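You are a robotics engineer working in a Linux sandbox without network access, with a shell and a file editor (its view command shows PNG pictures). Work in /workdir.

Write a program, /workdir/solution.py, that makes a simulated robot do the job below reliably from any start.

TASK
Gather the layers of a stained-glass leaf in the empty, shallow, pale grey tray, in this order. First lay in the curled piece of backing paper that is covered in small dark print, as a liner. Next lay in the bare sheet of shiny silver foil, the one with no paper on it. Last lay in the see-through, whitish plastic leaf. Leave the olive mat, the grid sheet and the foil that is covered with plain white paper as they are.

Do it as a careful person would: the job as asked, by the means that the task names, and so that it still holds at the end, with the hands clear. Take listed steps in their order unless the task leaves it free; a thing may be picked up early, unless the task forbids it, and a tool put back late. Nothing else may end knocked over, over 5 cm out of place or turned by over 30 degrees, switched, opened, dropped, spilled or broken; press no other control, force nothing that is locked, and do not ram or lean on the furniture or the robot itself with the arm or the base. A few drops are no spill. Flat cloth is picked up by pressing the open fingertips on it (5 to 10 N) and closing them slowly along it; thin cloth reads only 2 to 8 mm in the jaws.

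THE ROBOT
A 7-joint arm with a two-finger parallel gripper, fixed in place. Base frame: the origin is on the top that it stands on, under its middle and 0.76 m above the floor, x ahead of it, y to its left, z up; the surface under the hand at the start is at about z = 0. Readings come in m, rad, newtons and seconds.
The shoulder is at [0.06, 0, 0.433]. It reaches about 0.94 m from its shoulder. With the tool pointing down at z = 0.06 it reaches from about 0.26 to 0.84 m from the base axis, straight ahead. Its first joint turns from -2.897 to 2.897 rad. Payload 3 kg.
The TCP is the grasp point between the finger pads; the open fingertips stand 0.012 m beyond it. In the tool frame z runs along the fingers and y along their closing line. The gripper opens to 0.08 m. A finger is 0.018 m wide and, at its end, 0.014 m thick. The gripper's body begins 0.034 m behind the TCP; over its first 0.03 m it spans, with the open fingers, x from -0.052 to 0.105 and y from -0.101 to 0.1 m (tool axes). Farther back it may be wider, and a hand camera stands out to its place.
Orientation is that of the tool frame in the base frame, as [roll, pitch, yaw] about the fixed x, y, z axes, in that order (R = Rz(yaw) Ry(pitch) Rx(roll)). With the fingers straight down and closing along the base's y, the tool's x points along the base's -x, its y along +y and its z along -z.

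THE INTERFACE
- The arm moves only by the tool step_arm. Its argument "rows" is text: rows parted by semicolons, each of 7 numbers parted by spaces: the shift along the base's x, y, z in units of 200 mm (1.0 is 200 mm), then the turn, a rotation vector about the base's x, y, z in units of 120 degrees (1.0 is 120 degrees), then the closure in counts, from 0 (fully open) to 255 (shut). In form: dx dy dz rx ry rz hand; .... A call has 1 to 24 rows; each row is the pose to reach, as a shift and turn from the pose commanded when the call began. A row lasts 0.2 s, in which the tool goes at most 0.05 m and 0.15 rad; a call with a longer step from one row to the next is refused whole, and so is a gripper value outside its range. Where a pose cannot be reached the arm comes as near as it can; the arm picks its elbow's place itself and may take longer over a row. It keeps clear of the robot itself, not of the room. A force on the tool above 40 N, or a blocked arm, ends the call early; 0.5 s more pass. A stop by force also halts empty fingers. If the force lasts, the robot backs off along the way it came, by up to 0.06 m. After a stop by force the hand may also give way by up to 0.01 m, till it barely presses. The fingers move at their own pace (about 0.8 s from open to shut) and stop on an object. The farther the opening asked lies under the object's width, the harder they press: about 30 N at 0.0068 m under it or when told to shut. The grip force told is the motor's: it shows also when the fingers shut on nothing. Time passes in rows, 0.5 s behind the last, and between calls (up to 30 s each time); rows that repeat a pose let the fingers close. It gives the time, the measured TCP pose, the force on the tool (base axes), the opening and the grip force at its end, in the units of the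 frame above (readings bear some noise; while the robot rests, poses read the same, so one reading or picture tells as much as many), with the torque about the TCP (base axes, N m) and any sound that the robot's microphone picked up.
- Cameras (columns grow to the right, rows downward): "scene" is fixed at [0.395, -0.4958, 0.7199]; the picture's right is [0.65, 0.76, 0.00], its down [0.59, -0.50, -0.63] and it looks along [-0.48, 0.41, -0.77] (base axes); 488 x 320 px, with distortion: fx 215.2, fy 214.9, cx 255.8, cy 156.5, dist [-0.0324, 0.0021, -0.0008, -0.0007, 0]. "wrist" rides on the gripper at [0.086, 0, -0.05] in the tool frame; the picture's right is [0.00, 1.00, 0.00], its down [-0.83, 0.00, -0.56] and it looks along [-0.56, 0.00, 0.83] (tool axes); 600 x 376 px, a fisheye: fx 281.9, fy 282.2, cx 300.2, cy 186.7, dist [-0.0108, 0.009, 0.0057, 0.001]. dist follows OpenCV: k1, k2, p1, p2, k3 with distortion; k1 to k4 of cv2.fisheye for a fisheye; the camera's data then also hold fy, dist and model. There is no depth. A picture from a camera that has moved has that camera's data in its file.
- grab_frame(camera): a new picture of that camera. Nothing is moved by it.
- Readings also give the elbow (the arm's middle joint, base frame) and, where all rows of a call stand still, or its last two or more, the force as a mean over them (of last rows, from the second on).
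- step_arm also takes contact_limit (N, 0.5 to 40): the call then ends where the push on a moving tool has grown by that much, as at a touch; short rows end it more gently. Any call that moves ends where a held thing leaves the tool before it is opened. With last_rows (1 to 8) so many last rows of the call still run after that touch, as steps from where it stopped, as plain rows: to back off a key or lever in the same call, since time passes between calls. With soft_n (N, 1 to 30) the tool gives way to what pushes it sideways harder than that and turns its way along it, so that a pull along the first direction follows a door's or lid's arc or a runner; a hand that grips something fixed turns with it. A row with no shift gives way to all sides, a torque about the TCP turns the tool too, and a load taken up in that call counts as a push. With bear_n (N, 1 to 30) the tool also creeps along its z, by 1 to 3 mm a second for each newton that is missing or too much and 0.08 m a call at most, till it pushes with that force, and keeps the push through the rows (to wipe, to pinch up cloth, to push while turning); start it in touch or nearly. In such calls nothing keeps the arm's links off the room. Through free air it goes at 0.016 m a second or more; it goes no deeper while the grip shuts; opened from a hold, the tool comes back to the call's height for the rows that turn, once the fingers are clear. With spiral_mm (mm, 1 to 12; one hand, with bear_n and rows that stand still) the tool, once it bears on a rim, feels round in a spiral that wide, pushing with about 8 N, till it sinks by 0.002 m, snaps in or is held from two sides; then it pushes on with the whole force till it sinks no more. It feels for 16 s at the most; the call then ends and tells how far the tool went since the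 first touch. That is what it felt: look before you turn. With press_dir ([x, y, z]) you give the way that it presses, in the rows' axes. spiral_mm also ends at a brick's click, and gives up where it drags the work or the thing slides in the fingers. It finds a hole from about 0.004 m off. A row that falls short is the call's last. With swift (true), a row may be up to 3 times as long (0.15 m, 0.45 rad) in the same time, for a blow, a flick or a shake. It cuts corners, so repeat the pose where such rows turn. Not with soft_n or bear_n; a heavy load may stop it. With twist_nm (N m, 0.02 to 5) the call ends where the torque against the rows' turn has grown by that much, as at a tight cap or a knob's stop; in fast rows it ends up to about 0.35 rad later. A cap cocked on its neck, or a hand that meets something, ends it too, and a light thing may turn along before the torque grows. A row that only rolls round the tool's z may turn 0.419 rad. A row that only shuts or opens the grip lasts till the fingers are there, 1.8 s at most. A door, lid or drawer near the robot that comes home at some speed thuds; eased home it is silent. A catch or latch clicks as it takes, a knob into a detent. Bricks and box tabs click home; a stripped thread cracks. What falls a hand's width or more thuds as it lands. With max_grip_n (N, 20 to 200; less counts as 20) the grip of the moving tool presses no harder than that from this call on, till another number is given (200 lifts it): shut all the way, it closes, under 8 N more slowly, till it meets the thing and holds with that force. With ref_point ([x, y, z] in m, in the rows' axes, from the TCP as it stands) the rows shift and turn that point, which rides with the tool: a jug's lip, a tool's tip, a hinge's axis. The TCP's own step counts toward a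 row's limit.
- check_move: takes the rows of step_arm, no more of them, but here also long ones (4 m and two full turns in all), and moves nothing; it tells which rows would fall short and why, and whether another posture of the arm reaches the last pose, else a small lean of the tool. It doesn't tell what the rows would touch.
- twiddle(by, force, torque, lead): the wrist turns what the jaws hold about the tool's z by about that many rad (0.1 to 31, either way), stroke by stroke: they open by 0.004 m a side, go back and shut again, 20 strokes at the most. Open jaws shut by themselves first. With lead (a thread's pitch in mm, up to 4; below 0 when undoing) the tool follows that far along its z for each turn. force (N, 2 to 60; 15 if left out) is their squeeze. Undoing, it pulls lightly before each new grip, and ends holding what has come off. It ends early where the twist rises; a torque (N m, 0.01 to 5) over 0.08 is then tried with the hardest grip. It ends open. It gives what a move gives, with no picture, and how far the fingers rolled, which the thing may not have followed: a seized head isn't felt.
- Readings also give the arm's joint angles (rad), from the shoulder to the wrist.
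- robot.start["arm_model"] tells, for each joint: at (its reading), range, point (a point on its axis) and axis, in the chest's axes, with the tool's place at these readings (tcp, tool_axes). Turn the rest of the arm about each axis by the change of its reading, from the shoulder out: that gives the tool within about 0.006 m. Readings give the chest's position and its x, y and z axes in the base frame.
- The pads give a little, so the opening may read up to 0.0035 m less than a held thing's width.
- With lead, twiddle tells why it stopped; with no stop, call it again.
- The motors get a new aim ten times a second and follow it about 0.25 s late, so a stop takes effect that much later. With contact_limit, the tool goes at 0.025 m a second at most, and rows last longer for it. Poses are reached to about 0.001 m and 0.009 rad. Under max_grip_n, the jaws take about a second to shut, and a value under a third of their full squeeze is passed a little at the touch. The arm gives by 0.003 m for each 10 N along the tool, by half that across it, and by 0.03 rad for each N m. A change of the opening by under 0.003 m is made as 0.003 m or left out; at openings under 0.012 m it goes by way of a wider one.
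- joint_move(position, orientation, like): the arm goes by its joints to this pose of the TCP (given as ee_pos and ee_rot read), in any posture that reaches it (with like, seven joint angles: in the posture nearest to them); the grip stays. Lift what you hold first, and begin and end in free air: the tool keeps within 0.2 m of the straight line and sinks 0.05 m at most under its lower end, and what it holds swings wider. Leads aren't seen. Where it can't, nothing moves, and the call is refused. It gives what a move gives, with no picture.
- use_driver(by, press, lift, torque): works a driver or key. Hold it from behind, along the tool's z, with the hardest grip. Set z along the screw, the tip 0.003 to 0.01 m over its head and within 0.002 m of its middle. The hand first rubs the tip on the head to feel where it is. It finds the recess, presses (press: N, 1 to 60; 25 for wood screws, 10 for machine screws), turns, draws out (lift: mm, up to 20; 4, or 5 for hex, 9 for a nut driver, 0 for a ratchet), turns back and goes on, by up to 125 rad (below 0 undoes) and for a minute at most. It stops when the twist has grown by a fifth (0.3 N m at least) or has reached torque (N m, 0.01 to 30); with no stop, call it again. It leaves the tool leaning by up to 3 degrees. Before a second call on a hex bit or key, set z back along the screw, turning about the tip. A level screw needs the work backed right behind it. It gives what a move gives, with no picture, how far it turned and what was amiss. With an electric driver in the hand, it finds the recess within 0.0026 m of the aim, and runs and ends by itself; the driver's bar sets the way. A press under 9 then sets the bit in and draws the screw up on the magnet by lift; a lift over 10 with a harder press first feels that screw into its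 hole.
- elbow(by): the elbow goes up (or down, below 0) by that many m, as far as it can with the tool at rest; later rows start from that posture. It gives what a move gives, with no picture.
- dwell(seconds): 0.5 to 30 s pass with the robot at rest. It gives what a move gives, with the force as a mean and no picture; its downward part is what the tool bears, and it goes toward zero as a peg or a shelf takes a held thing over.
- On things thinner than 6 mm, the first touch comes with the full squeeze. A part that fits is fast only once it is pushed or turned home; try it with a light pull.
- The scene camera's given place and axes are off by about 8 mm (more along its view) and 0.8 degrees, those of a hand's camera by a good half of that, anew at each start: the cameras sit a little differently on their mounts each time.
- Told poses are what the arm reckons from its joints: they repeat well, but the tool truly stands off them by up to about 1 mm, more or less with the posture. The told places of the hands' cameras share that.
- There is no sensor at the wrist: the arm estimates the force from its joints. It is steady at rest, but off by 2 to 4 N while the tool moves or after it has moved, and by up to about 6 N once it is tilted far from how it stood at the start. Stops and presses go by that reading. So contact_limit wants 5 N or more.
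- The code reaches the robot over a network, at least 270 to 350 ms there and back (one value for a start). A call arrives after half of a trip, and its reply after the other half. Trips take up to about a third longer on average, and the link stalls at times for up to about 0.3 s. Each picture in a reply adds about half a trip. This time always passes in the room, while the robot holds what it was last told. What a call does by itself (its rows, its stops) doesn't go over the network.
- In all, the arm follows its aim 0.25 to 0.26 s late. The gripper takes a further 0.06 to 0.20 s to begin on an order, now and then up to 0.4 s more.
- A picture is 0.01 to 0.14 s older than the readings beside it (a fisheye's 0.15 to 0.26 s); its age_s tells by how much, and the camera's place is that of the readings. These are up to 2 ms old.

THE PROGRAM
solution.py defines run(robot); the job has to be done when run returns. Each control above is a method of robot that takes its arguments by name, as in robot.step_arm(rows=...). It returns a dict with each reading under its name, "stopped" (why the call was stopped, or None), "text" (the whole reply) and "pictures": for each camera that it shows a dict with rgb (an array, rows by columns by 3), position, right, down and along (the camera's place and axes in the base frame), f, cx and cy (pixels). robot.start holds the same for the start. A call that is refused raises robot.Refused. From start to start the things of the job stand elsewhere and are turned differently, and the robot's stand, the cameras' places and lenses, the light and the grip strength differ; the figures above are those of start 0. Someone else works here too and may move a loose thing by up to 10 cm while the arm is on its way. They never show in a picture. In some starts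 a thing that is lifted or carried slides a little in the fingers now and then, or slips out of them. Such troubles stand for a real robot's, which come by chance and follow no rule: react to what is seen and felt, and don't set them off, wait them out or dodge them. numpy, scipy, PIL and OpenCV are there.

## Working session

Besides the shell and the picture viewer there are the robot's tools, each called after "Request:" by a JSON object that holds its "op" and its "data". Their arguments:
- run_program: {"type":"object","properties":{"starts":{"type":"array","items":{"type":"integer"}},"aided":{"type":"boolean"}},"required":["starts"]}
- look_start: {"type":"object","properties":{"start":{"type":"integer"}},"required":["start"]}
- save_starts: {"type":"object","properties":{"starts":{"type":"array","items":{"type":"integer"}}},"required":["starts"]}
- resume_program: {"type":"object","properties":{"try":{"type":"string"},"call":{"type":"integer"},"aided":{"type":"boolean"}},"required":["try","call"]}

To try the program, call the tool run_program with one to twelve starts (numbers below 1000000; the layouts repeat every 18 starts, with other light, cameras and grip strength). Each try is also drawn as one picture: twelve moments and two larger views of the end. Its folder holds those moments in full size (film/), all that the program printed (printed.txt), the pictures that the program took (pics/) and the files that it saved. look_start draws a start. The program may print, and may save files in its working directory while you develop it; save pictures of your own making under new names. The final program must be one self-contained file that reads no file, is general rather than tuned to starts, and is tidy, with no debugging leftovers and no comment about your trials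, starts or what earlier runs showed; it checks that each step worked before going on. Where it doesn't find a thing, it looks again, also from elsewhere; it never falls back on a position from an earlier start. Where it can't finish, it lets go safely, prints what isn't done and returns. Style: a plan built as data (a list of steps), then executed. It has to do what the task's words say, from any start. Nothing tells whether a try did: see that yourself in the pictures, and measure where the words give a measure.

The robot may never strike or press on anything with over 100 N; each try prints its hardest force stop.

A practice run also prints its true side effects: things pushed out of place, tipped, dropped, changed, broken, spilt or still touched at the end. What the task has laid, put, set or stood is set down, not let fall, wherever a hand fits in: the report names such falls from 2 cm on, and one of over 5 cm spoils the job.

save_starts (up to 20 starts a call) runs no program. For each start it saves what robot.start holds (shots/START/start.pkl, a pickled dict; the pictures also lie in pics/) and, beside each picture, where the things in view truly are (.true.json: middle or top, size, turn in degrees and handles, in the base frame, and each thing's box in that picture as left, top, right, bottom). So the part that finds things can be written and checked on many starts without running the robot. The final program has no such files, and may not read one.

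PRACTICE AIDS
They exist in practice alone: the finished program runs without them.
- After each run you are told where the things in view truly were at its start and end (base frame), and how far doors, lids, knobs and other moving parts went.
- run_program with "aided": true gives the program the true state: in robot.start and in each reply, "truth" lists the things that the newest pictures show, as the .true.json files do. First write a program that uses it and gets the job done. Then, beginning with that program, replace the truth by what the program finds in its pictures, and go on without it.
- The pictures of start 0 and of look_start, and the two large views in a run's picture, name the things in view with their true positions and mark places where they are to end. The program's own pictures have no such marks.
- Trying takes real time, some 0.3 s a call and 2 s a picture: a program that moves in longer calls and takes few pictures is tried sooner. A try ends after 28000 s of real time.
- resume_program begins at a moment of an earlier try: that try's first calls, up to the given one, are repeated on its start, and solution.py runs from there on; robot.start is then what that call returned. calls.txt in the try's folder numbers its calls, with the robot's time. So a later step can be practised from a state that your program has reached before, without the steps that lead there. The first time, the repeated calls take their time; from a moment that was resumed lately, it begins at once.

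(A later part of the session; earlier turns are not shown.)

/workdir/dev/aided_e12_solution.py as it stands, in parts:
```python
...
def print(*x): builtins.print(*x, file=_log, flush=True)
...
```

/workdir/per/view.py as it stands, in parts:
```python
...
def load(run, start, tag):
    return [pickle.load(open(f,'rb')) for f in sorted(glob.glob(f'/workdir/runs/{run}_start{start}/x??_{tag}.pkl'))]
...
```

Request:
{"op": "run_program", "data": {"starts": [215,214,212,202,228,237], "aided": true}}

```text
start 215: the program ran to its end; ended at 260 s after 142 calls; force stops 4, the hardest at 40 N; side effects: none; picture: runs/033_start215/film.png
truly, at the start (base frame, m): printed backing paper middle [0.298, 0.115, 0.004], its own corners [[0.289, 0.068, 0.01], [0.357, 0.069, 0.001], [0.356, 0.163, 0.0], [0.287, 0.162, 0.01]], 77% lying open; marker tray middle [0.243, 0.524, 0.011], turned -89.0 degrees; flat foil piece middle [0.58, 0.05, 0.0], its own corners [[0.514, -0.005, 0.0], [0.653, 0.005, 0.0], [0.646, 0.105, 0.0], [0.507, 0.095, 0.0]], 100% lying open; uncolored acetate leaf middle [0.135, 0.352, 0.0], its own corners [[0.101, 0.343, 0.0], [0.145, 0.317, 0.0], [0.164, 0.36, 0.0], [0.127, 0.386, 0.0]], 100% lying open; glue stick middle [-0.12, 0.56, 0.049], turned 0.0 degrees; glue bottle middle [-0.05, 0.55, 0.088], turned 0.0 degrees; tape dispenser middle [-0.27, 0.545, 0.036], turned 0.0 degrees; embossing folder cover middle [-0.3, 0.372, 0.049], turned to -0.0 degrees (shut 0.0, open 99.0); press bed middle [-0.3, 0.375, 0.04], slid to 0.0 (shut 0.0, open 0.23); pen pot middle [0.05, 0.535, 0.049], turned 0.0 degrees; pencil middle [-0.07, 0.35, 0.004], turned 80.0 degrees; eraser middle [-0.12, 0.235, 0.006], turned 15.0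 degrees; embossing press middle [-0.415, 0.375, 0.059], turned 0.0 degrees; press crank middle [-0.415, 0.249, 0.103], turned to 0.0 degrees (shut 0.0, open 360.0)
truly, at the end (base frame, m): printed backing paper middle [0.238, 0.51, 0.007], its own corners [[0.282, 0.476, 0.004], [0.287, 0.567, 0.004], [0.194, 0.572, 0.004], [0.194, 0.503, 0.004]], 77% lying open; marker tray middle [0.243, 0.524, 0.011], turned -89.0 degrees; flat foil piece middle [0.24, 0.549, 0.008], its own corners [[0.173, 0.504, 0.015], [0.304, 0.497, 0.016], [0.308, 0.595, 0.015], [0.177, 0.601, 0.01]], 100% lying open; uncolored acetate leaf middle [0.241, 0.545, 0.008], its own corners [[0.209, 0.533, 0.006], [0.255, 0.512, 0.007], [0.269, 0.556, 0.007], [0.23, 0.577, 0.008]], 100% lying open; lid middle [0.39, 0.54, 0.066], turned 0.0 degrees; bead jar middle [0.39, 0.54, 0.034], turned 0.0 degrees; alcohol spray bottle trigger middle [0.469, 0.54, 0.18], turned to -0.0 degrees (shut 0.0, open 20.0); pen pot middle [0.05, 0.535, 0.049], turned 0.0 degrees; bone folder middle [0.263, 0.34, 0.003], turned 8.0 degrees; alcohol spray bottle middle [0.5, 0.54, 0.112], turned 0.0 degrees; fine tip cap middle [0.419, 0.335, 0.007], turned 176.0 degrees; fine tip cap middle [0.397, 0.3, 0.008], turned 176.0 degrees; fine tip cap middle [0.437, 0.336, 0.007], turned 9.0 degrees; glue bottle middle [-0.05, 0.55, 0.088], turned 0.0 degrees; marker middle [0.413, 0.258, 0.008], turned 176.0 degrees; marker middle [0.384, 0.224, 0.008], turned -156.0 degrees
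truly, parts that move: embossing folder cover turns from 0 (shut) to 99 (open) degrees: -0 at the start, -0 to -0 on the way, -0 at the end; press bed slides from 0 (shut) to 230 (open) mm: 0 at the start, 0 to 0 on the way, 0 at the end; press crank turns from 0 (shut) to 360 (open) degrees: 0 at the start, 0 to 0 on the way, 0 at the end; alcohol spray bottle trigger turns from 0 (shut) to 20 (open) degrees: -0 at the start, -0 to -0 on the way, -0 at the end
Could not pick up the leaf: it did not come along
The paper, the foil and the leaf lie in the tray.

start 214: the program ran to its end; ended at 237 s after 131 calls; force stops 1, the hardest at 40 N; side effects: none; picture: runs/033_start214/film.png
truly, at the start (base frame, m): printed backing paper middle [0.248, 0.115, 0.004], its own corners [[0.239, 0.068, 0.01], [0.307, 0.069, 0.001], [0.306, 0.163, 0.0], [0.237, 0.162, 0.01]], 77% lying open; marker tray middle [0.184, 0.495, 0.011], turned 83.0 degrees; flat foil piece middle [0.53, 0.05, 0.0], its own corners [[0.464, -0.005, 0.0], [0.603, 0.005, 0.0], [0.596, 0.105, 0.0], [0.457, 0.095, 0.0]], 100% lying open; uncolored acetate leaf middle [0.085, 0.352, 0.0], its own corners [[0.051, 0.343, 0.0], [0.095, 0.317, 0.0], [0.114, 0.36, 0.0], [0.077, 0.386, 0.0]], 100% lying open; glue bottle middle [-0.1, 0.55, 0.088], turned 0.0 degrees; glue stick middle [-0.17, 0.56, 0.049], turned 0.0 degrees; pen pot middle [0.0, 0.535, 0.049], turned 0.0 degrees; tape dispenser middle [-0.32, 0.545, 0.036], turned 0.0 degrees; pencil middle [-0.12, 0.35, 0.004], turned 80.0 degrees; embossing folder cover middle [-0.35, 0.372, 0.049], turned to -0.0 degrees (shut 0.0, open 99.0); press bed middle [-0.35, 0.375, 0.04], slid to 0.0 (shut 0.0, open 0.23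); eraser middle [-0.17, 0.235, 0.006], turned 15.0 degrees; embossing press middle [-0.465, 0.375, 0.059], turned 0.0 degrees; thread spool middle [-0.018, 0.552, 0.672], turned 10.0 degrees; press crank middle [-0.465, 0.249, 0.103], turned to 0.0 degrees (shut 0.0, open 360.0)
truly, at the end (base frame, m): printed backing paper middle [0.185, 0.481, 0.007], its own corners [[0.229, 0.446, 0.005], [0.238, 0.536, 0.004], [0.144, 0.545, 0.004], [0.141, 0.476, 0.004]], 78% lying open; marker tray middle [0.184, 0.495, 0.011], turned 83.0 degrees; flat foil piece middle [0.178, 0.521, 0.011], its own corners [[0.114, 0.481, 0.031], [0.236, 0.462, 0.015], [0.25, 0.56, 0.011], [0.12, 0.578, 0.021]], 100% lying open; uncolored acetate leaf middle [0.182, 0.522, 0.008], its own corners [[0.148, 0.515, 0.008], [0.189, 0.487, 0.009], [0.211, 0.528, 0.007], [0.176, 0.556, 0.008]], 100% lying open; lid middle [0.34, 0.54, 0.066], turned 0.0 degrees; bead jar middle [0.34, 0.54, 0.034], turned 0.0 degrees; bone folder middle [0.213, 0.34, 0.003], turned 8.0 degrees; pen pot middle [0.0, 0.535, 0.049], turned 0.0 degrees; alcohol spray bottle trigger middle [0.419, 0.54, 0.18], turned to -0.0 degrees (shut 0.0, open 20.0); fine tip cap middle [0.369, 0.335, 0.007], turned 176.0 degrees; alcohol spray bottle middle [0.45, 0.54, 0.112], turned 0.0 degrees; fine tip cap middle [0.347, 0.3, 0.008], turned 77.0 degrees; fine tip cap middle [0.387, 0.336, 0.007], turned 9.0 degrees; glue bottle middle [-0.1, 0.55, 0.088], turned 0.0 degrees; marker middle [0.363, 0.258, 0.008], turned 176.0 degrees; marker middle [0.333, 0.225, 0.008], turned 68.0 degrees
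truly, parts that move: embossing folder cover turns from 0 (shut) to 99 (open) degrees: -0 at the start, -0 to -0 on the way, -0 at the end; press bed slides from 0 (shut) to 230 (open) mm: 0 at the start, 0 to 0 on the way, 0 at the end; press crank turns from 0 (shut) to 360 (open) degrees: 0 at the start, 0 to 0 on the way, 0 at the end; alcohol spray bottle trigger turns from 0 (shut) to 20 (open) degrees: -0 at the start, -0 to -0 on the way, -0 at the end
The paper, the foil and the leaf lie in the tray.

start 212: the program ran to its end; ended at 237 s after 134 calls; force stops 2, the hardest at 40 N; side effects: none; picture: runs/033_start212/film.png
truly, at the start (base frame, m): printed backing paper middle [0.298, 0.115, 0.004], its own corners [[0.289, 0.068, 0.01], [0.357, 0.069, 0.001], [0.356, 0.163, 0.0], [0.287, 0.162, 0.01]], 77% lying open; marker tray middle [0.237, 0.502, 0.011], turned -101.0 degrees; flat foil piece middle [0.58, 0.05, 0.0], its own corners [[0.514, -0.005, 0.0], [0.653, 0.005, 0.0], [0.646, 0.105, 0.0], [0.507, 0.095, 0.0]], 100% lying open; uncolored acetate leaf middle [0.135, 0.352, 0.0], its own corners [[0.101, 0.343, 0.0], [0.145, 0.317, 0.0], [0.164, 0.36, 0.0], [0.127, 0.386, 0.0]], 100% lying open; pen pot middle [0.05, 0.535, 0.049], turned 0.0 degrees; bone folder middle [0.263, 0.34, 0.003], turned 8.0 degrees; glue bottle middle [-0.05, 0.55, 0.088], turned 0.0 degrees; lid middle [0.39, 0.54, 0.066], turned 0.0 degrees; pencil middle [-0.07, 0.35, 0.004], turned 80.0 degrees; bead jar middle [0.39, 0.54, 0.034], turned 0.0 degrees; fine tip cap middle [0.397, 0.3, 0.008], turned 28.0 degrees; grid paper sheet middle [0.198, 0.15, 0.0], its own corners [[-0.018, 0.01, 0.0], [0.414, 0.01, 0.0], [0.414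, 0.29, 0.0], [-0.018, 0.29, 0.0]], 100% lying open; white backing paper middle [0.191, 0.145, 0.003], its own corners [[0.13, 0.084, 0.001], [0.221, 0.13, 0.018], [0.257, 0.205, 0.007], [0.11, 0.172, 0.001]], 95% lying open; alcohol spray bottle trigger middle [0.469, 0.54, 0.18], turned to -0.0 degrees (shut 0.0, open 20.0); fine tip cap middle [0.419, 0.335, 0.007], turned 176.0 degrees; crinkled foil piece middle [0.186, 0.134, 0.002], its own corners [[0.131, 0.073, 0.0], [0.243, 0.1, 0.004], [0.239, 0.194, 0.004], [0.115, 0.166, 0.001]], 100% lying open
truly, at the end (base frame, m): printed backing paper middle [0.228, 0.491, 0.007], its own corners [[0.272, 0.458, 0.005], [0.279, 0.548, 0.004], [0.185, 0.554, 0.004], [0.184, 0.485, 0.004]], 77% lying open; marker tray middle [0.237, 0.502, 0.011], turned -101.0 degrees; flat foil piece middle [0.232, 0.529, 0.01], its own corners [[0.163, 0.488, 0.021], [0.293, 0.473, 0.015], [0.303, 0.57, 0.009], [0.175, 0.584, 0.025]], 100% lying open; uncolored acetate leaf middle [0.245, 0.528, 0.008], its own corners [[0.211, 0.534, 0.005], [0.24, 0.493, 0.011], [0.274, 0.524, 0.006], [0.252, 0.562, 0.008]], 100% lying open; lid middle [0.39, 0.54, 0.066], turned 0.0 degrees; bead jar middle [0.39, 0.54, 0.034], turned 0.0 degrees; bone folder middle [0.263, 0.34, 0.003], turned 8.0 degrees; pen pot middle [0.05, 0.535, 0.049], turned 0.0 degrees; alcohol spray bottle trigger middle [0.469, 0.54, 0.18], turned to -0.0 degrees (shut 0.0, open 20.0); alcohol spray bottle middle [0.5, 0.54, 0.112], turned 0.0 degrees; fine tip cap middle [0.419, 0.335, 0.007], turned 176.0 degrees; fine tip cap middle [0.397, 0.3, 0.008], turned 178.0 degrees; fine tip cap middle [0.437, 0.336, 0.007], turned 9.0 degrees; glue bottle middle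 [-0.05, 0.55, 0.088], turned 0.0 degrees; marker middle [0.413, 0.258, 0.008], turned 176.0 degrees; marker middle [0.384, 0.224, 0.008], turned -138.0 degrees
truly, parts that move: alcohol spray bottle trigger turns from 0 (shut) to 20 (open) degrees: -0 at the start, -0 to -0 on the way, -0 at the end
Could not pick up the leaf: it did not come along
The paper, the foil and the leaf lie in the tray.

start 202: the program ran to its end; ended at 240 s after 131 calls; force stops 1, the hardest at 40 N; side effects: none; picture: runs/033_start202/film.png
truly, at the start (base frame, m): printed backing paper middle [0.248, 0.165, 0.004], its own corners [[0.239, 0.118, 0.01], [0.307, 0.119, 0.001], [0.306, 0.213, 0.0], [0.237, 0.212, 0.01]], 77% lying open; marker tray middle [0.195, 0.565, 0.011], turned 175.0 degrees; flat foil piece middle [0.53, 0.1, 0.0], its own corners [[0.464, 0.045, 0.0], [0.603, 0.055, 0.0], [0.596, 0.155, 0.0], [0.457, 0.145, 0.0]], 100% lying open; uncolored acetate leaf middle [0.085, 0.402, 0.0], its own corners [[0.051, 0.393, 0.0], [0.095, 0.367, 0.0], [0.114, 0.41, 0.0], [0.077, 0.436, 0.0]], 100% lying open; alcohol spray bottle trigger middle [0.419, 0.59, 0.18], turned to -0.0 degrees (shut 0.0, open 20.0); lid middle [0.34, 0.59, 0.066], turned 0.0 degrees; bone folder middle [0.213, 0.39, 0.003], turned 8.0 degrees; fine tip cap middle [0.347, 0.35, 0.008], turned 28.0 degrees; fine tip cap middle [0.369, 0.385, 0.007], turned 176.0 degrees; fine tip cap middle [0.387, 0.386, 0.007], turned 9.0 degrees; marker middle [0.363, 0.308, 0.008], turned 176.0 degrees; marker middle [0.334, 0.274, 0.008], turned 5.0 degrees; bead jar middle [0.34, 0.59, 0.034], turned 0.0 degrees; marker middle [0.399, 0.31, 0.007], turned 9.0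 degrees; alcohol spray bottle middle [0.45, 0.59, 0.112], turned 0.0 degrees; fine tip cap middle [0.42, 0.338, 0.007], turned -176.0 degrees
truly, at the end (base frame, m): printed backing paper middle [0.177, 0.549, 0.007], its own corners [[0.226, 0.527, 0.004], [0.218, 0.613, 0.004], [0.124, 0.604, 0.004], [0.134, 0.536, 0.004]], 77% lying open; marker tray middle [0.195, 0.565, 0.011], turned 175.0 degrees; flat foil piece middle [0.175, 0.59, 0.01], its own corners [[0.11, 0.55, 0.033], [0.236, 0.533, 0.013], [0.247, 0.632, 0.007], [0.114, 0.646, 0.018]], 100% lying open; uncolored acetate leaf middle [0.183, 0.59, 0.007], its own corners [[0.149, 0.583, 0.006], [0.191, 0.555, 0.007], [0.212, 0.597, 0.006], [0.176, 0.624, 0.006]], 100% lying open; lid middle [0.341, 0.59, 0.066], turned 0.0 degrees; bead jar middle [0.341, 0.59, 0.034], turned 0.0 degrees; alcohol spray bottle trigger middle [0.419, 0.59, 0.18], turned to -0.0 degrees (shut 0.0, open 20.0); bone folder middle [0.213, 0.39, 0.003], turned 8.0 degrees; pen pot middle [0.0, 0.585, 0.049], turned 0.0 degrees; alcohol spray bottle middle [0.45, 0.59, 0.112], turned 0.0 degrees; fine tip cap middle [0.369, 0.385, 0.007], turned 176.0 degrees; fine tip cap middle [0.346, 0.35, 0.008], turned 80.0 degrees; fine tip cap middle [0.387, 0.386, 0.007], turned 9.0 degrees; glue bottle middle [-0.1, 0.6, 0.088], turned 0.0 degrees; marker middle [0.363, 0.308, 0.008], turned 176.0 degrees; marker middle [0.334, 0.274, 0.008], turned 75.0 degrees
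truly, parts that move: alcohol spray bottle trigger turns from 0 (shut) to 20 (open) degrees: -0 at the start, -0 to -0 on the way, -0 at the end
The paper, the foil and the leaf lie in the tray.

start 228: the program ran to its end; ended at 28 s after 30 calls; force stops 0; side effects: none; picture: runs/033_start228/film.png
truly, at the start (base frame, m): printed backing paper middle [0.298, 0.165, 0.004], its own corners [[0.289, 0.118, 0.01], [0.357, 0.119, 0.001], [0.356, 0.213, 0.0], [0.287, 0.212, 0.01]], 77% lying open; marker tray middle [0.236, 0.533, 0.011], turned -91.0 degrees; flat foil piece middle [0.58, 0.1, 0.0], its own corners [[0.514, 0.045, 0.0], [0.653, 0.055, 0.0], [0.646, 0.155, 0.0], [0.507, 0.145, 0.0]], 100% lying open; uncolored acetate leaf middle [0.135, 0.402, 0.0], its own corners [[0.101, 0.393, 0.0], [0.145, 0.367, 0.0], [0.164, 0.41, 0.0], [0.127, 0.436, 0.0]], 100% lying open; eraser middle [-0.12, 0.285, 0.006], turned 15.0 degrees; pencil middle [-0.07, 0.4, 0.004], turned 80.0 degrees; embossing folder cover middle [-0.3, 0.422, 0.049], turned to -0.0 degrees (shut 0.0, open 99.0); press bed middle [-0.3, 0.425, 0.04], slid to 0.0 (shut 0.0, open 0.23); cream card middle [-0.105, 0.14, 0.0], its own corners [[-0.05, 0.068, 0.0], [-0.055, 0.216, 0.0], [-0.16, 0.212, 0.0], [-0.155, 0.064, 0.0]], 100% lying open; glue bottle middle [-0.05, 0.6, 0.088], turned 0.0 degrees; brown kraft card middle [-0.235, 0.135, 0.0], its own corners [[-0.186, 0.058, 0.0], [-0.179, 0.206, 0.0], [-0.284, 0.212, 0.0], [-0.291, 0.064, 0.0]], 100% lying open; press crank middle [-0.415, 0.299, 0.103], turned to 0.0 degrees (shut 0.0, open 360.0); glue stick middle [-0.12, 0.61, 0.049], turned 0.0 degrees; pen pot middle [0.05, 0.585, 0.049],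 turned 0.0 degrees; tape dispenser middle [-0.27, 0.595, 0.036], turned 0.0 degrees; crinkled foil piece middle [0.186, 0.184, 0.002], its own corners [[0.131, 0.123, 0.0], [0.243, 0.15, 0.004], [0.239, 0.244, 0.004], [0.115, 0.216, 0.001]], 100% lying open
truly, at the end (base frame, m): printed backing paper middle [0.298, 0.165, 0.004], its own corners [[0.289, 0.118, 0.01], [0.357, 0.119, 0.001], [0.356, 0.213, 0.0], [0.287, 0.212, 0.01]], 77% lying open; marker tray middle [0.236, 0.533, 0.011], turned -91.0 degrees; flat foil piece middle [0.58, 0.1, 0.0], its own corners [[0.514, 0.045, 0.0], [0.653, 0.055, 0.0], [0.646, 0.155, 0.0], [0.507, 0.145, 0.0]], 100% lying open; uncolored acetate leaf middle [0.135, 0.402, 0.0], its own corners [[0.101, 0.393, 0.0], [0.145, 0.367, 0.0], [0.164, 0.41, 0.0], [0.127, 0.436, 0.0]], 100% lying open; pencil middle [-0.07, 0.4, 0.004], turned 80.0 degrees; eraser middle [-0.12, 0.285, 0.006], turned 15.0 degrees; cream card middle [-0.105, 0.14, 0.0], its own corners [[-0.05, 0.068, 0.0], [-0.055, 0.216, 0.0], [-0.16, 0.212, 0.0], [-0.155, 0.064, 0.0]], 100% lying open; glue bottle middle [-0.05, 0.6, 0.088], turned 0.0 degrees; pen pot middle [0.05, 0.585, 0.049], turned 0.0 degrees; white backing paper middle [0.191, 0.195, 0.003], its own corners [[0.13, 0.134, 0.001], [0.221, 0.18, 0.018], [0.257, 0.255, 0.007], [0.11, 0.222, 0.001]], 95% lying open; crinkled foil piece middle [0.186, 0.184, 0.002], its own corners [[0.131, 0.123, 0.0], [0.243, 0.15, 0.004], [0.239, 0.244, 0.004], [0.115, 0.216, 0.001]], 100% lying open; grid paper sheet middle [0.198, 0.2, 0.0], its own corners [[-0.018, 0.06, 0.0], [0.414, 0.06, 0.0], [0.414, 0.34, 0.0], [-0.018, 0.34, 0.0]], 100% lying open; embossing folder cover middle [-0.3, 0.422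, 0.049], turned to -0.0 degrees (shut 0.0, open 99.0); glue stick middle [-0.12, 0.61, 0.049], turned 0.0 degrees; press bed middle [-0.3, 0.425, 0.04], slid to 0.0 (shut 0.0, open 0.23); bone folder middle [0.263, 0.39, 0.003], turned 8.0 degrees
truly, parts that move: embossing folder cover turns from 0 (shut) to 99 (open) degrees: -0 at the start, -0 to -0 on the way, -0 at the end; press bed slides from 0 (shut) to 230 (open) mm: 0 at the start, 0 to 0 on the way, 0 at the end; press crank turns from 0 (shut) to 360 (open) degrees: 0 at the start, 0 to 0 on the way, 0 at the end
Could not look over the table: the place is out of reach
Could not look over the table: the place is out of reach
Could not look over the table: the place is out of reach
Could not look over the table: the place is out of reach
Could not look over the table: the place is out of reach
Could not look over the table: the place is out of reach
Not done: look over the table; find the tray; find the printed paper; bring the paper within reach; pick up the paper; carry the paper to the tray; lay the paper in; see the paper lie in the tray; find the bare foil; pick up the foil; carry the foil to the tray; lay the foil in; smooth the foil out; see the foil lie in the tray; find the plastic leaf; draw the leaf clear of the tray; pick up the leaf; carry the leaf to the tray; lay the leaf in; see the leaf lie in the tray

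start 237: the program ran to its end; ended at 464 s after 297 calls; force stops 11, the hardest at 40 N; side effects: none; picture: runs/033_start237/film.png
truly, at the start (base frame, m): printed backing paper middle [0.298, 0.165, 0.004], its own corners [[0.289, 0.118, 0.01], [0.357, 0.119, 0.001], [0.356, 0.213, 0.0], [0.287, 0.212, 0.01]], 77% lying open; marker tray middle [0.207, 0.527, 0.011], turned -175.0 degrees; flat foil piece middle [0.58, 0.1, 0.0], its own corners [[0.514, 0.045, 0.0], [0.653, 0.055, 0.0], [0.646, 0.155, 0.0], [0.507, 0.145, 0.0]], 100% lying open; uncolored acetate leaf middle [0.135, 0.402, 0.0], its own corners [[0.101, 0.393, 0.0], [0.145, 0.367, 0.0], [0.164, 0.41, 0.0], [0.127, 0.436, 0.0]], 100% lying open; embossing folder cover middle [-0.3, 0.422, 0.049], turned to -0.0 degrees (shut 0.0, open 99.0); press bed middle [-0.3, 0.425, 0.04], slid to 0.0 (shut 0.0, open 0.23); eraser middle [-0.12, 0.285, 0.006], turned 15.0 degrees; pencil middle [-0.07, 0.4, 0.004], turned 80.0 degrees; press crank middle [-0.415, 0.299, 0.103], turned to 0.0 degrees (shut 0.0, open 360.0); press roller middle [-0.415, 0.425, 0.071], turned to 0.0 degrees (shut 0.0, open 360.0); glue bottle middle [-0.05, 0.6, 0.088], turned 0.0 degrees; glue stick middle [-0.12, 0.61, 0.049], turned 0.0 degrees; embossing press middle [-0.415, 0.425, 0.059], turned 0.0 degrees; cream card middle [-0.105, 0.14, 0.0], its own corners [[-0.05, 0.068, 0.0], [-0.055, 0.216, 0.0], [-0.16, 0.212, 0.0], [-0.155, 0.064, 0.0]], 100% lying open; tape dispenser middle [-0.27, 0.595, 0.036], turned 0.0 degrees; brown kraft card middle [-0.235, 0.135, 0.0], its own corners [[-0.186, 0.058, 0.0], [-0.179, 0.206, 0.0], [-0.284, 0.212, 0.0], [-0.291, 0.064, 0.0]], 100%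 lying open
truly, at the end (base frame, m): printed backing paper middle [0.218, 0.513, 0.007], its own corners [[0.269, 0.491, 0.005], [0.255, 0.579, 0.004], [0.163, 0.565, 0.004], [0.177, 0.497, 0.004]], 78% lying open; marker tray middle [0.209, 0.525, 0.011], turned -174.0 degrees; flat foil piece middle [0.21, 0.55, 0.008], its own corners [[0.154, 0.496, 0.019], [0.28, 0.508, 0.006], [0.27, 0.606, 0.01], [0.139, 0.59, 0.005]], 100% lying open; uncolored acetate leaf middle [0.179, 0.35, 0.0], its own corners [[0.145, 0.355, 0.0], [0.175, 0.315, 0.001], [0.209, 0.347, 0.001], [0.185, 0.385, 0.0]], 100% lying open; pencil middle [-0.07, 0.4, 0.004], turned 80.0 degrees; pen pot middle [0.05, 0.585, 0.049], turned 0.0 degrees; eraser middle [-0.12, 0.285, 0.006], turned 15.0 degrees; glue bottle middle [-0.05, 0.6, 0.088], turned 0.0 degrees; bone folder middle [0.275, 0.392, 0.003], turned 9.0 degrees; white backing paper middle [0.192, 0.195, 0.003], its own corners [[0.13, 0.134, 0.001], [0.221, 0.18, 0.018], [0.257, 0.255, 0.007], [0.11, 0.222, 0.001]], 95% lying open; grid paper sheet middle [0.201, 0.199, 0.0], its own corners [[-0.017, 0.063, 0.0], [0.415, 0.056, 0.0], [0.419, 0.336, 0.0], [-0.012, 0.343, 0.0]], 100% lying open; crinkled foil piece middle [0.186, 0.184, 0.002], its own corners [[0.131, 0.123, 0.0], [0.243, 0.15, 0.005], [0.239, 0.244, 0.004], [0.115, 0.216, 0.001]], 100% lying open; glue stick middle [-0.12, 0.61, 0.049], turned 0.0 degrees; silicone mat middle [0.236, 0.166, 0.001], its own corners [[0.185, 0.073, 0.001], [0.329, 0.115, 0.001], [0.287, 0.258, 0.001], [0.144, 0.217, 0.001]], 100% lying open; cream card middle [-0.105, 0.14, 0.0], its own corners [[-0.05, 0.068, 0.0], [-0.055, 0.216, 0.0], [-0.16, 0.212, 0.0], [-0.155, 0.064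, 0.0]], 100% lying open; embossing folder cover middle [-0.3, 0.422, 0.049], turned to -0.0 degrees (shut 0.0, open 99.0)
truly, parts that move: embossing folder cover turns from 0 (shut) to 99 (open) degrees: -0 at the start, -0 to -0 on the way, -0 at the end; press bed slides from 0 (shut) to 230 (open) mm: 0 at the start, 0 to 0 on the way, 0 at the end; press crank turns from 0 (shut) to 360 (open) degrees: 0 at the start, 0 to 0 on the way, 0 at the end; press roller turns from 0 (shut) to 360 (open) degrees: 0 at the start, 0 to 0 on the way, 0 at the end; alcohol spray bottle trigger turns from 0 (shut) to 20 (open) degrees: -0 at the start, -0 to -0 on the way, -0 at the end
Could not pick up the leaf: the fingertips do not come to rest
Could not see the leaf lie in the tray: it does not show there
Could not find the plastic leaf: it is nowhere to be seen
Could not find the plastic leaf: it is nowhere to be seen
Could not find the plastic leaf: it is nowhere to be seen
Could not find the plastic leaf: it is nowhere to be seen
Not done: find the plastic leaf; draw the leaf clear of the tray; pick up the leaf; carry the leaf to the tray; lay the leaf in; see the leaf lie in the tray
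```

```bash
cd /workdir; cut -c1-200 runs/033_start228/log.txt | head -30; head -14 runs/033_start228/q.txt; python - <<'E'
import pickle
for s in (228,229,231,235,237):
    d=pickle.load(open(f'/workdir/shots/{s}/start.pkl','rb')); print(s,d['ee_pos'],d['ee_rot'],d['joint angles'])
E
sed -n '/== find the plastic leaf/,$p' runs/033_start237/log.txt | cut -c1-260 | head -100
```

```text
== bring the elbow up
  #2 t3 p[-18.6,317.7,279.1] y15 r-0.1 F[-0.1,0.4,0.5] w80.0 g0.1 SHORT  
== look over the table
  #5 t6 p[-18.8,318.6,270.1] y15 r-0.1 F[0.9,2.3,0.5] w80.0 g0.1 SHORT  
!! SETBACK Setback('the place is out of reach')
== bring the elbow up
  #7 t8 p[-18.8,318.6,270.1] y15 r-0.1 F[0.9,2.4,0.5] w80.0 g0.0 SHORT  
== look over the table
  #10 t10 p[-18.8,318.6,270.1] y15 r-0.1 F[0.9,2.3,0.5] w80.0 g0.0 SHORT  
!! SETBACK Setback('the place is out of reach')
== bring the elbow up
  #12 t12 p[-18.7,318.5,270.1] y15 r+0.4 F[1.3,2.1,0.2] w80.0 g0.0 SHORT  
== look over the table
  #15 t14 p[-18.1,318.7,270.1] y15 r+0.0 F[1.1,0.9,0.1] w80.0 g0.0 SHORT  
!! SETBACK Setback('the place is out of reach')
== bring the elbow up
  #17 t16 p[-18.0,318.9,270.2] y15 r-0.2 F[0.6,0.9,0.3] w80.0 g0.1 SHORT  
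== look over the table
  #20 t19 p[-18.0,318.9,270.2] y15 r-0.2 F[0.5,1.0,0.3] w80.0 g0.1 SHORT  
!! SETBACK Setback('the place is out of reach')
== bring the elbow up
  #22 t21 p[-16.9,318.6,269.9] y15 r+0.5 F[0.3,1.6,-0.8] w80.0 g0.0 SHORT  
== look over the table
  #25 t23 p[-16.9,318.8,269.9] y16 r-0.2 F[-0.4,2.1,-1.1] w80.0 g0.0 SHORT  
!! SETBACK Setback('the place is out of reach')
== bring the elbow up
  #27 t25 p[-15.4,318.6,270.3] y16 r-0.2 F[-0.3,2.4,-0.7] w80.0 g0.0 SHORT  
== look over the table
  #30 t28 p[-15.4,318.6,270.2] y16 r+0.2 F[-0.5,2.3,-0.8] w80.0 g0.1 SHORT  
!! SETBACK Setback('the place is out of reach')
1 bring_tray [-95, 322, 275] 0 [0.84, -0.84, 1.32, 2.76, 1.04, 0.98, 1.29] [-0.15, -0.11, 0.66]
2 bring_tray [-19, 318, 279] 15 [0.62, -1.3, 1.35, 2.82, 1.28, 1.38, 0.68] [-0.23, -0.11, 0.54]
4 look_tray [-19, 318, 270] 15 [0.61, -1.29, 1.38, 2.82, 1.3, 1.36, 0.68] [-0.23, -0.11, 0.54]
5 look_tray [-19, 319, 270] 15 [0.61, -1.29, 1.38, 2.82, 1.3, 1.36, 0.68] [-0.23, -0.11, 0.54]
6 bring_tray [-19, 319, 270] 15 [0.61, -1.29, 1.38, 2.82, 1.3, 1.36, 0.68] [-0.23, -0.11, 0.54]
7 bring_tray [-19, 319, 270] 15 [0.61, -1.29, 1.38, 2.82, 1.3, 1.36, 0.68] [-0.23, -0.11, 0.54]
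9 look_tray [-19, 319, 270] 15 [0.61, -1.29, 1.38, 2.82, 1.3, 1.36, 0.68] [-0.23, -0.11, 0.54]
10 look_tray [-19, 319, 270] 15 [0.61, -1.29, 1.38, 2.82, 1.3, 1.36, 0.68] [-0.23, -0.11, 0.54]
11 bring_tray [-19, 318, 270] 15 [0.62, -1.29, 1.38, 2.82, 1.31, 1.36, 0.67] [-0.23, -0.11, 0.54]
12 bring_tray [-19, 318, 270] 15 [0.62, -1.29, 1.38, 2.82, 1.31, 1.36, 0.67] [-0.23, -0.11, 0.54]
14 look_tray [-19, 319, 270] 15 [0.61, -1.29, 1.38, 2.82, 1.3, 1.36, 0.68] [-0.23, -0.11, 0.54]
15 look_tray [-18, 319, 270] 15 [0.61, -1.29, 1.39, 2.82, 1.3, 1.36, 0.67] [-0.23, -0.11, 0.54]
16 bring_tray [-18, 319, 270] 15 [0.6, -1.32, 1.39, 2.82, 1.32, 1.39, 0.66] [-0.24, -0.1, 0.53]
17 bring_tray [-18, 319, 270] 15 [0.6, -1.32, 1.39, 2.82, 1.32, 1.39, 0.66] [-0.24, -0.1, 0.53]
228 [-0.0949, 0.3219, 0.2749] [-3.142, 0.0, 3.142] [0.841, -0.836, 1.319, 2.761, 1.042, 0.983, 1.288]
229 [-0.0497, 0.4078, 0.3029] [-3.14, -0.003, -3.14] [0.967, -0.253, 0.894, 2.621, 0.311, 0.705, 1.606]
231 [-0.0637, 0.4057, 0.2925] [3.14, -0.003, 3.141] [1.068, -0.194, 0.824, 2.628, 0.237, 0.656, 1.693]
235 [-0.1831, 0.429, 0.2581] [3.141, 0.003, -3.14] [0.653, 0.929, 1.464, 2.325, -1.129, 1.082, -3.456]
237 [-0.1618, 0.3645, 0.2836] [-3.141, 0.0, 3.141] [0.44, 1.019, 1.67, 2.527, -1.157, 1.182, -3.372]
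== find the plastic leaf
    find_leaf [135, 403] a0 r1.33 | aceta c[135,402,0] top0 o1.0 [[101,393,0],[145,367,0],[164,410,0],[127,436,0]]
    find_leaf [134, 403] a0 r0.17 | aceta c[135,402,0] top0 o1.0 [[101,393,0],[145,367,0],[164,410,0],[127,436,0]]
    find_leaf [137, 403] a0 r0.44 | aceta c[135,402,0] top0 o1.0 [[101,393,0],[145,367,0],[164,410,0],[127,436,0]]
    find_leaf [381, 93] a0 r0.19 | aceta c[135,402,0] top0 o1.0 [[101,393,0],[145,367,0],[164,410,0],[127,436,0]]
  #82 pic x19_find_leaf p[134, 392, 170] w79.8
    find_leaf [135, 401] a0 r1.33 | aceta c[135,402,0] top0 o1.0 [[101,393,0],[145,367,0],[164,410,0],[127,436,0]]
  #85 pic x20_find_leaf p[135, 391, 110] w79.8
    find_leaf [135, 401] a0 r1.33 | aceta c[135,402,0] top0 o1.0 [[101,393,0],[145,367,0],[164,410,0],[127,436,0]]
== draw the leaf clear of the tray
  #86 t166 p[135.4,392.7,59.8] y94 r-0.0 F[-0.6,-2.3,-2.2] w14.3 g0.0   aceta c[135,402,0] top0 o1.0 [[101,393,0],[145,367,0],[164,410,0],[127,436,0]]
  #87 t169 p[134.6,393.3,15.1] y94 r+0.0 F[-0.7,-0.2,-0.3] w14.3 g0.1 contact_limit   aceta c[135,402,0] top0 o1.0 [[101,393,0],[145,367,0],[164,410,0],[127,436,0]]
  #88 pic x21_low_draw_leaf p[135, 393, 15] w14.3
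  #89 t171 p[134.8,393.1,13.4] y94 r+0.0 F[-0.1,-2.9,-0.5] w14.3 g0.0   aceta c[135,402,0] top0 o1.0 [[101,394,0],[145,367,0],[164,410,0],[127,436,0]]
  #90 t172 p[134.8,393.2,13.3] y94 r-0.0 F[-1.6,-3.1,7.3] w14.3 g0.1   aceta c[135,402,0] top0 o1.0 [[101,394,0],[145,368,0],[164,410,0],[127,436,0]]
  MOVED marker tray 3 call 91 draw_leaf
  #91 t174 p[137.2,372.2,13.4] y94 r-0.0 F[-2.5,1.1,4.9] w14.3 g0.0   aceta c[137,381,0] top0 o1.0 [[104,373,0],[147,347,0],[167,389,0],[129,415,0]]
  #92 t175 p[136.8,370.4,26.3] y94 r+0.0 F[-2.3,-1.0,-0.7] w14.3 g0.0   aceta c[137,380,0] top0 o1.0 [[104,372,0],[147,346,0],[167,388,0],[129,414,0]]
  #93 t177 p[135.8,371.1,70.3] y94 r-0.1 F[-1.6,-2.3,-1.5] w14.3 g0.2   aceta c[137,380,0] top0 o1.0 [[104,372,0],[147,346,0],[167,388,0],[129,414,0]]
  #97 pic x22_draw_leaf p[135, 392, 170] w80.1
    find_leaf [137, 379] a0 r1.33 | aceta c[137,380,0] top0 o1.0 [[104,372,0],[147,346,0],[167,388,0],[129,414,0]]
  #100 pic x23_draw_leaf p[137, 370, 110] w80.1
    find_leaf [136, 378] a0 r1.33 | aceta c[137,380,0] top0 o1.0 [[104,372,0],[147,346,0],[167,388,0],[129,414,0]]
== pick up the leaf
  #101 t186 p[139.8,375.9,60.1] y60 r+0.6 F[-2.2,-0.4,-0.5] w58.1 g0.0   aceta c[137,380,0] top0 o1.0 [[104,372,0],[147,346,0],[167,388,0],[129,414,0]]
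  #102 t188 p[140.2,376.3,15.0] y60 r+0.6 F[-3.8,-1.4,0.7] w58.1 g0.0 contact_limit   aceta c[137,380,0] top0 o1.0 [[104,372,0],[147,346,0],[167,388,0],[129,414,0]]
  #103 pic x24_low_pick_leaf p[140, 376, 15] w58.1
  #104 t190 p[140.0,376.8,13.6] y60 r+0.4 F[-1.5,0.1,-0.1] w58.1 g0.1   aceta c[137,380,0] top0 o1.0 [[104,372,0],[147,346,0],[166,388,0],[129,414,0]]
  #105 t192 p[139.6,377.0,15.2] y60 r+0.3 F[-2.8,0.9,-0.8] w58.1 g0.0  STOP stopped in row 1: the force on the tool passed its limit at 40 N (the readings are from after the stop); the c aceta c[139,379,0] top0 o1.0 [[105,371,0],[147,344,0],[168,386,0],[131,41
  #106 t193 p[139.7,377.7,13.7] y60 r+0.1 F[0.1,0.4,-0.5] w58.1 g0.0  STOP stopped in row 2: the force on the tool passed its limit at 40 N (the readings are from after the stop); the c aceta c[140,378,0] top0 o1.0 [[106,371,0],[148,343,0],[170,384,0],[134,412
  #107 t195 p[139.7,377.7,13.8] y60 r+0.1 F[-1.9,-0.1,-0.9] w58.1 g0.1  STOP stopped in row 2: the force on the tool passed its limit at 40 N (the readings are from after the stop); the c aceta c[142,378,0] top0 o1.0 [[108,372,0],[149,342,0],[172,383,0],[136,4
  #108 t196 p[139.4,378.6,13.6] y60 r-0.1 F[-2.9,-0.9,-0.7] w57.7 g0.0  STOP stopped in row 2: the force on the tool passed its limit at 40 N (the readings are from after the stop); the c aceta c[146,376,0] top0 o1.0 [[111,371,0],[152,341,0],[176,381,0],[141,4
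  #109 t198 p[139.8,379.1,13.3] y60 r-0.4 F[-1.4,0.7,1.5] w57.7 g0.0  STOP stopped in row 2: the force on the tool passed its limit at 40 N (the readings are from after the stop); the c aceta c[150,374,0] top1 o1.0 [[116,372,0],[154,339,1],[181,377,0],[148,409
  #110 t200 p[138.3,379.8,13.4] y60 r+0.1 F[-5.8,1.0,-3.3] w58.1 g0.2  STOP stopped in row 2: the force on the tool passed its limit at 40 N (the readings are from after the stop); the c aceta c[154,373,0] top1 o1.0 [[119,372,0],[156,337,1],[184,374,0],[153,40
  #111 t201 p[139.0,379.2,13.6] y60 r-0.1 F[-0.1,-1.6,0.7] w58.1 g0.0   aceta c[156,371,0] top1 o1.0 [[121,370,0],[158,335,1],[186,372,0],[156,406,0]]
!! SETBACK Setback('the fingertips do not come to rest')
  #112 t203 p[137.8,380.8,29.9] y60 r-0.3 F[-1.0,-0.7,-1.1] w58.1 g0.1   aceta c[158,369,0] top1 o1.0 [[123,369,0],[159,333,1],[188,370,0],[158,404,0]]
  #113 t204 p[137.2,379.7,65.0] y60 r+0.3 F[-3.1,-1.2,-1.9] w58.1 g0.0   aceta c[158,369,0] top1 o1.0 [[123,369,0],[159,333,1],[188,370,0],[158,404,0]]
  #114 t206 p[137.4,379.9,65.0] y60 r+0.2 F[-2.3,-0.9,-1.3] w58.1 g0.0   aceta c[158,369,0] top1 o1.0 [[123,369,0],[159,333,1],[188,370,0],[158,404,0]]
  #115 pic x25_pick_leaf p[137, 380, 65] w58.1
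    find_leaf [157, 367] a0 r1.30 | aceta c[158,369,0] top1 o1.0 [[123,369,0],[159,333,1],[188,370,0],[158,404,0]]
  #116 t207 p[138.3,380.6,70.4] y60 r+0.2 F[-2.4,-2.0,-1.3] w58.1 g0.0   aceta c[158,369,0] top1 o1.0 [[123,369,0],[159,333,1],[188,370,0],[158,404,0]]
== find the plastic leaf
  #120 pic x26_find_leaf p[136, 367, 169] w80.1
    find_leaf [158, 368] a0 r1.33 | aceta c[158,369,0] top1 o1.0 [[123,369,0],[159,333,1],[188,370,0],[158,404,0]]
  #123 pic x27_find_leaf p[157, 358, 110] w80.1
    find_leaf [157, 367] a0 r1.33 | aceta c[158,369,0] top1 o1.0 [[123,369,0],[159,333,1],[188,370,0],[158,404,0]]
== draw the leaf clear of the tray
== pick up the leaf
  #124 t216 p[162.4,363.8,60.0] y60 r+0.8 F[-1.5,-1.0,0.0] w57.7 g0.0   aceta c[158,369,0] top1 o1.0 [[123,369,0],[159,333,1],[188,370,0],[158,404,0]]
  #125 t219 p[162.3,363.9,15.2] y60 r+0.7 F[-1.0,0.9,-1.6] w57.7 g0.1 contact_limit   aceta c[158,369,0] top1 o1.0 [[123,369,0],[159,333,1],[188,370,0],[158,404,0]]
  #126 pic x28_low_pick_leaf p[162, 364, 15] w57.7
  #127 t221 p[161.5,364.7,13.7] y60 r+0.5 F[-4.9,0.8,-1.7] w57.7 g0.0   aceta c[158,369,0] top1 o1.0 [[123,369,0],[159,333,1],[188,370,0],[158,404,0]]
  #128 t222 p[161.9,364.4,14.2] y60 r+0.2 F[-1.3,0.4,3.1] w57.7 g0.1  STOP stopped in row 1: the force on the tool passed its limit at 40 N (the readings are from after the stop); the c aceta c[161,368,0] top1 o1.0 [[127,370,0],[160,332,1],[191,367,0],[163,403
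  #129 t224 p[161.8,365.3,13.7] y60 r-0.0 F[-3.0,0.7,-1.2] w57.7 g0.0  STOP stopped in row 2: the force on the tool passed its limit at 40 N (the readings are from after the stop); the c aceta c[163,367,0] top1 o1.0 [[128,370,0],[161,331,1],[193,365,0],[166,40
  MOVED bone folder 2 call 130 pick_leaf
  #130 t225 p[161.4,365.8,14.2] y60 r+0.1 F[-2.5,1.5,0.7] w57.7 g0.0  STOP stopped in row 2: the force on the tool passed its limit at 40 N (the readings are from after the stop); the c aceta c[164,366,0] top1 o1.0 [[130,370,0],[161,330,1],[194,363,0],[169,400
  #131 t227 p[161.4,366.5,14.6] y60 r-0.1 F[-4.4,-1.9,0.8] w57.7 g0.1  STOP stopped in row 2: the force on the tool passed its limit at 40 N (the readings are from after the stop); the c aceta c[166,366,0] top1 o1.0 [[132,371,0],[161,330,1],[196,361,0],[172,40
  MOVED bone folder 4 call 132 pick_leaf
  #132 t228 p[161.6,367.3,13.8] y60 r+0.1 F[-1.2,0.1,-1.3] w47.9 g0.1  STOP stopped in row 2: the force on the tool passed its limit at 40 N (the readings are from after the stop); the c aceta c[167,361,0] top1 o1.0 [[133,367,0],[162,326,1],[197,357,0],[172,39
  MOVED bone folder 6 call 133 pick_leaf
  #133 t229 p[161.4,368.0,13.6] y60 r+0.1 F[-2.9,0.5,3.4] w57.7 g0.1   aceta c[171,360,0] top2 o1.0 [[137,365,0],[166,324,1],[201,356,0],[177,394,0]]
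  MOVED bone folder 12 call 134 pick_leaf
  #134 t232 p[171.6,359.3,13.5] y60 r-0.2 F[-2.6,-0.2,-0.2] w27.3 g0.1   aceta c[179,350,0] top1 o1.0 [[145,355,0],[175,315,1],[209,347,1],[185,385,0]]
  #135 t234 p[171.7,359.6,28.8] y60 r-0.2 F[-2.0,-0.3,-1.0] w27.3 g0.0   aceta c[179,350,0] top1 o1.0 [[145,355,0],[175,315,1],[209,347,1],[185,385,0]]
  #136 t235 p[171.2,359.5,65.8] y60 r+0.4 F[-1.0,-0.8,-1.4] w27.3 g0.1   aceta c[179,350,0] top1 o1.0 [[145,355,0],[175,315,1],[209,347,1],[185,385,0]]
  #137 t236 p[171.2,359.6,65.4] y60 r+0.3 F[-1.0,-0.8,-1.1] w27.3 g0.1   aceta c[179,350,0] top1 o1.0 [[145,355,0],[175,315,1],[209,347,1],[185,385,0]]
  #138 pic x29_pick_leaf p[171, 360, 65] w27.3
    find_leaf [178, 342] a0 r0.38 | aceta c[179,350,0] top1 o1.0 [[145,355,0],[175,315,1],[209,347,1],[185,385,0]]
== carry the leaf to the tray
  #139 t239 p[200.8,554.4,65.5] y94 r+0.1 F[-2.9,-1.2,-0.6] w27.3 g0.1   aceta c[179,350,0] top1 o1.0 [[145,355,0],[175,315,1],[209,347,1],[185,385,0]]
  #140 t240 p[200.7,553.9,65.6] y94 r+0.1 F[-1.7,-1.3,-0.7] w27.3 g0.1   aceta c[179,350,0] top1 o1.0 [[145,355,0],[175,315,1],[209,347,1],[185,385,0]]
  #141 t241 p[200.7,553.9,65.5] y94 r+0.1 F[-1.7,-1.4,-0.3] w27.3 g0.1   aceta c[179,350,0] top1 o1.0 [[145,355,0],[175,315,1],[209,347,1],[185,385,0]]
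  #142 pic x30_carry_leaf p[201, 554, 66] w27.3
    find_tray [209, 523] a6 r1.13 | tray[209, 525] -174.0
== lay the leaf in
  #143 t244 p[202.1,550.9,65.7] y96 r+0.0 F[-2.2,-0.4,-1.5] w27.3 g0.1   aceta c[179,350,0] top1 o1.0 [[145,355,0],[175,315,1],[209,347,1],[185,385,0]]
  #144 t246 p[202.2,550.8,36.7] y96 r+0.1 F[-2.7,-1.2,-0.2] w27.3 g0.1 contact_limit   aceta c[179,350,0] top1 o1.0 [[145,355,0],[175,315,1],[209,347,1],[185,385,0]]
  #145 pic x31_low_lay_leaf p[202, 551, 37] w27.3
    find_tray [209, 524] a6 r0.91 | tray[209, 525] -174.0
  #146 t249 p[211.4,552.1,22.6] y96 r+0.1 F[-2.4,-0.4,0.8] w27.3 g0.0   aceta c[179,350,0] top1 o1.0 [[145,355,0],[175,315,1],[209,347,1],[185,385,0]]
  #147 t252 p[223.8,553.1,22.8] y96 r+0.1 F[-2.7,-0.3,-0.6] w53.2 g0.0   aceta c[179,350,0] top1 o1.0 [[145,355,0],[175,315,1],[209,347,1],[185,385,0]]
== see the leaf lie in the tray
  #148 t253 p[224.3,552.8,36.4] y96 r+0.1 F[-0.3,-0.5,-2.5] w53.2 g0.1   aceta c[179,350,0] top1 o1.0 [[145,355,0],[175,315,1],[209,347,1],[185,385,0]]
  #149 t254 p[224.3,553.0,70.2] y96 r+0.1 F[-2.4,-1.1,-2.2] w53.2 g0.1   aceta c[179,350,0] top1 o1.0 [[145,355,0],[175,315,1],[209,347,1],[185,385,0]]
  #153 pic x32_see_leaf p[209, 514, 170] w80.1
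    find_tray [209, 523] a6 r2.16 | tray[209, 525] -174.0
    find_leaf_in_tray [267, 523] a0 r0.24 | aceta c[179,350,0] top1 o1.0 [[145,355,0],[175,315,1],[209,347,1],[185,385,0]]
!! SETBACK Setback('it does not show there')
== find the plastic leaf
  #159 pic x33_find_leaf p[157, 358, 170] w80.1
    find_leaf [178, 341] a0 r0.72 | aceta c[179,350,0] top1 o1.0 [[145,355,0],[175,315,1],[209,347,1],[185,385,0]]
    find_leaf [135, 403] a0 r1.33 | aceta c[179,350,0] top1 o1.0 [[145,355,0],[175,315,1],[209,347,1],[185,385,0]]
    find_leaf [134, 403] a0 r0.17 | aceta c[179,350,0] top1 o1.0 [[145,355,0],[175,315,1],[209,347,1],[185,385,0]]
    find_leaf [137, 403] a0 r0.44 | aceta c[179,350,0] top1 o1.0 [[145,355,0],[175,315,1],[209,347,1],[185,385,0]]
    find_leaf [381, 93] a0 r0.19 | aceta c[179,350,0] top1 o1.0 [[145,355,0],[175,315,1],[209,347,1],[185,385,0]]
  #163 pic x34_find_leaf p[127, 396, 170] w80.1
    find_leaf [178, 342] a0 r0.74 | aceta c[179,350,0] top1 o1.0 [[145,355,0],[175,315,1],[209,347,1],[185,385,0]]
  #167 pic x35_find_leaf p[199, 420, 270] w80.1
    find_leaf [179, 343] a0 r0.77 | aceta c[179,350,0] top1 o1.0 [[145,355,0],[175,315,1],[209,347,1],[185,385,0]]
```

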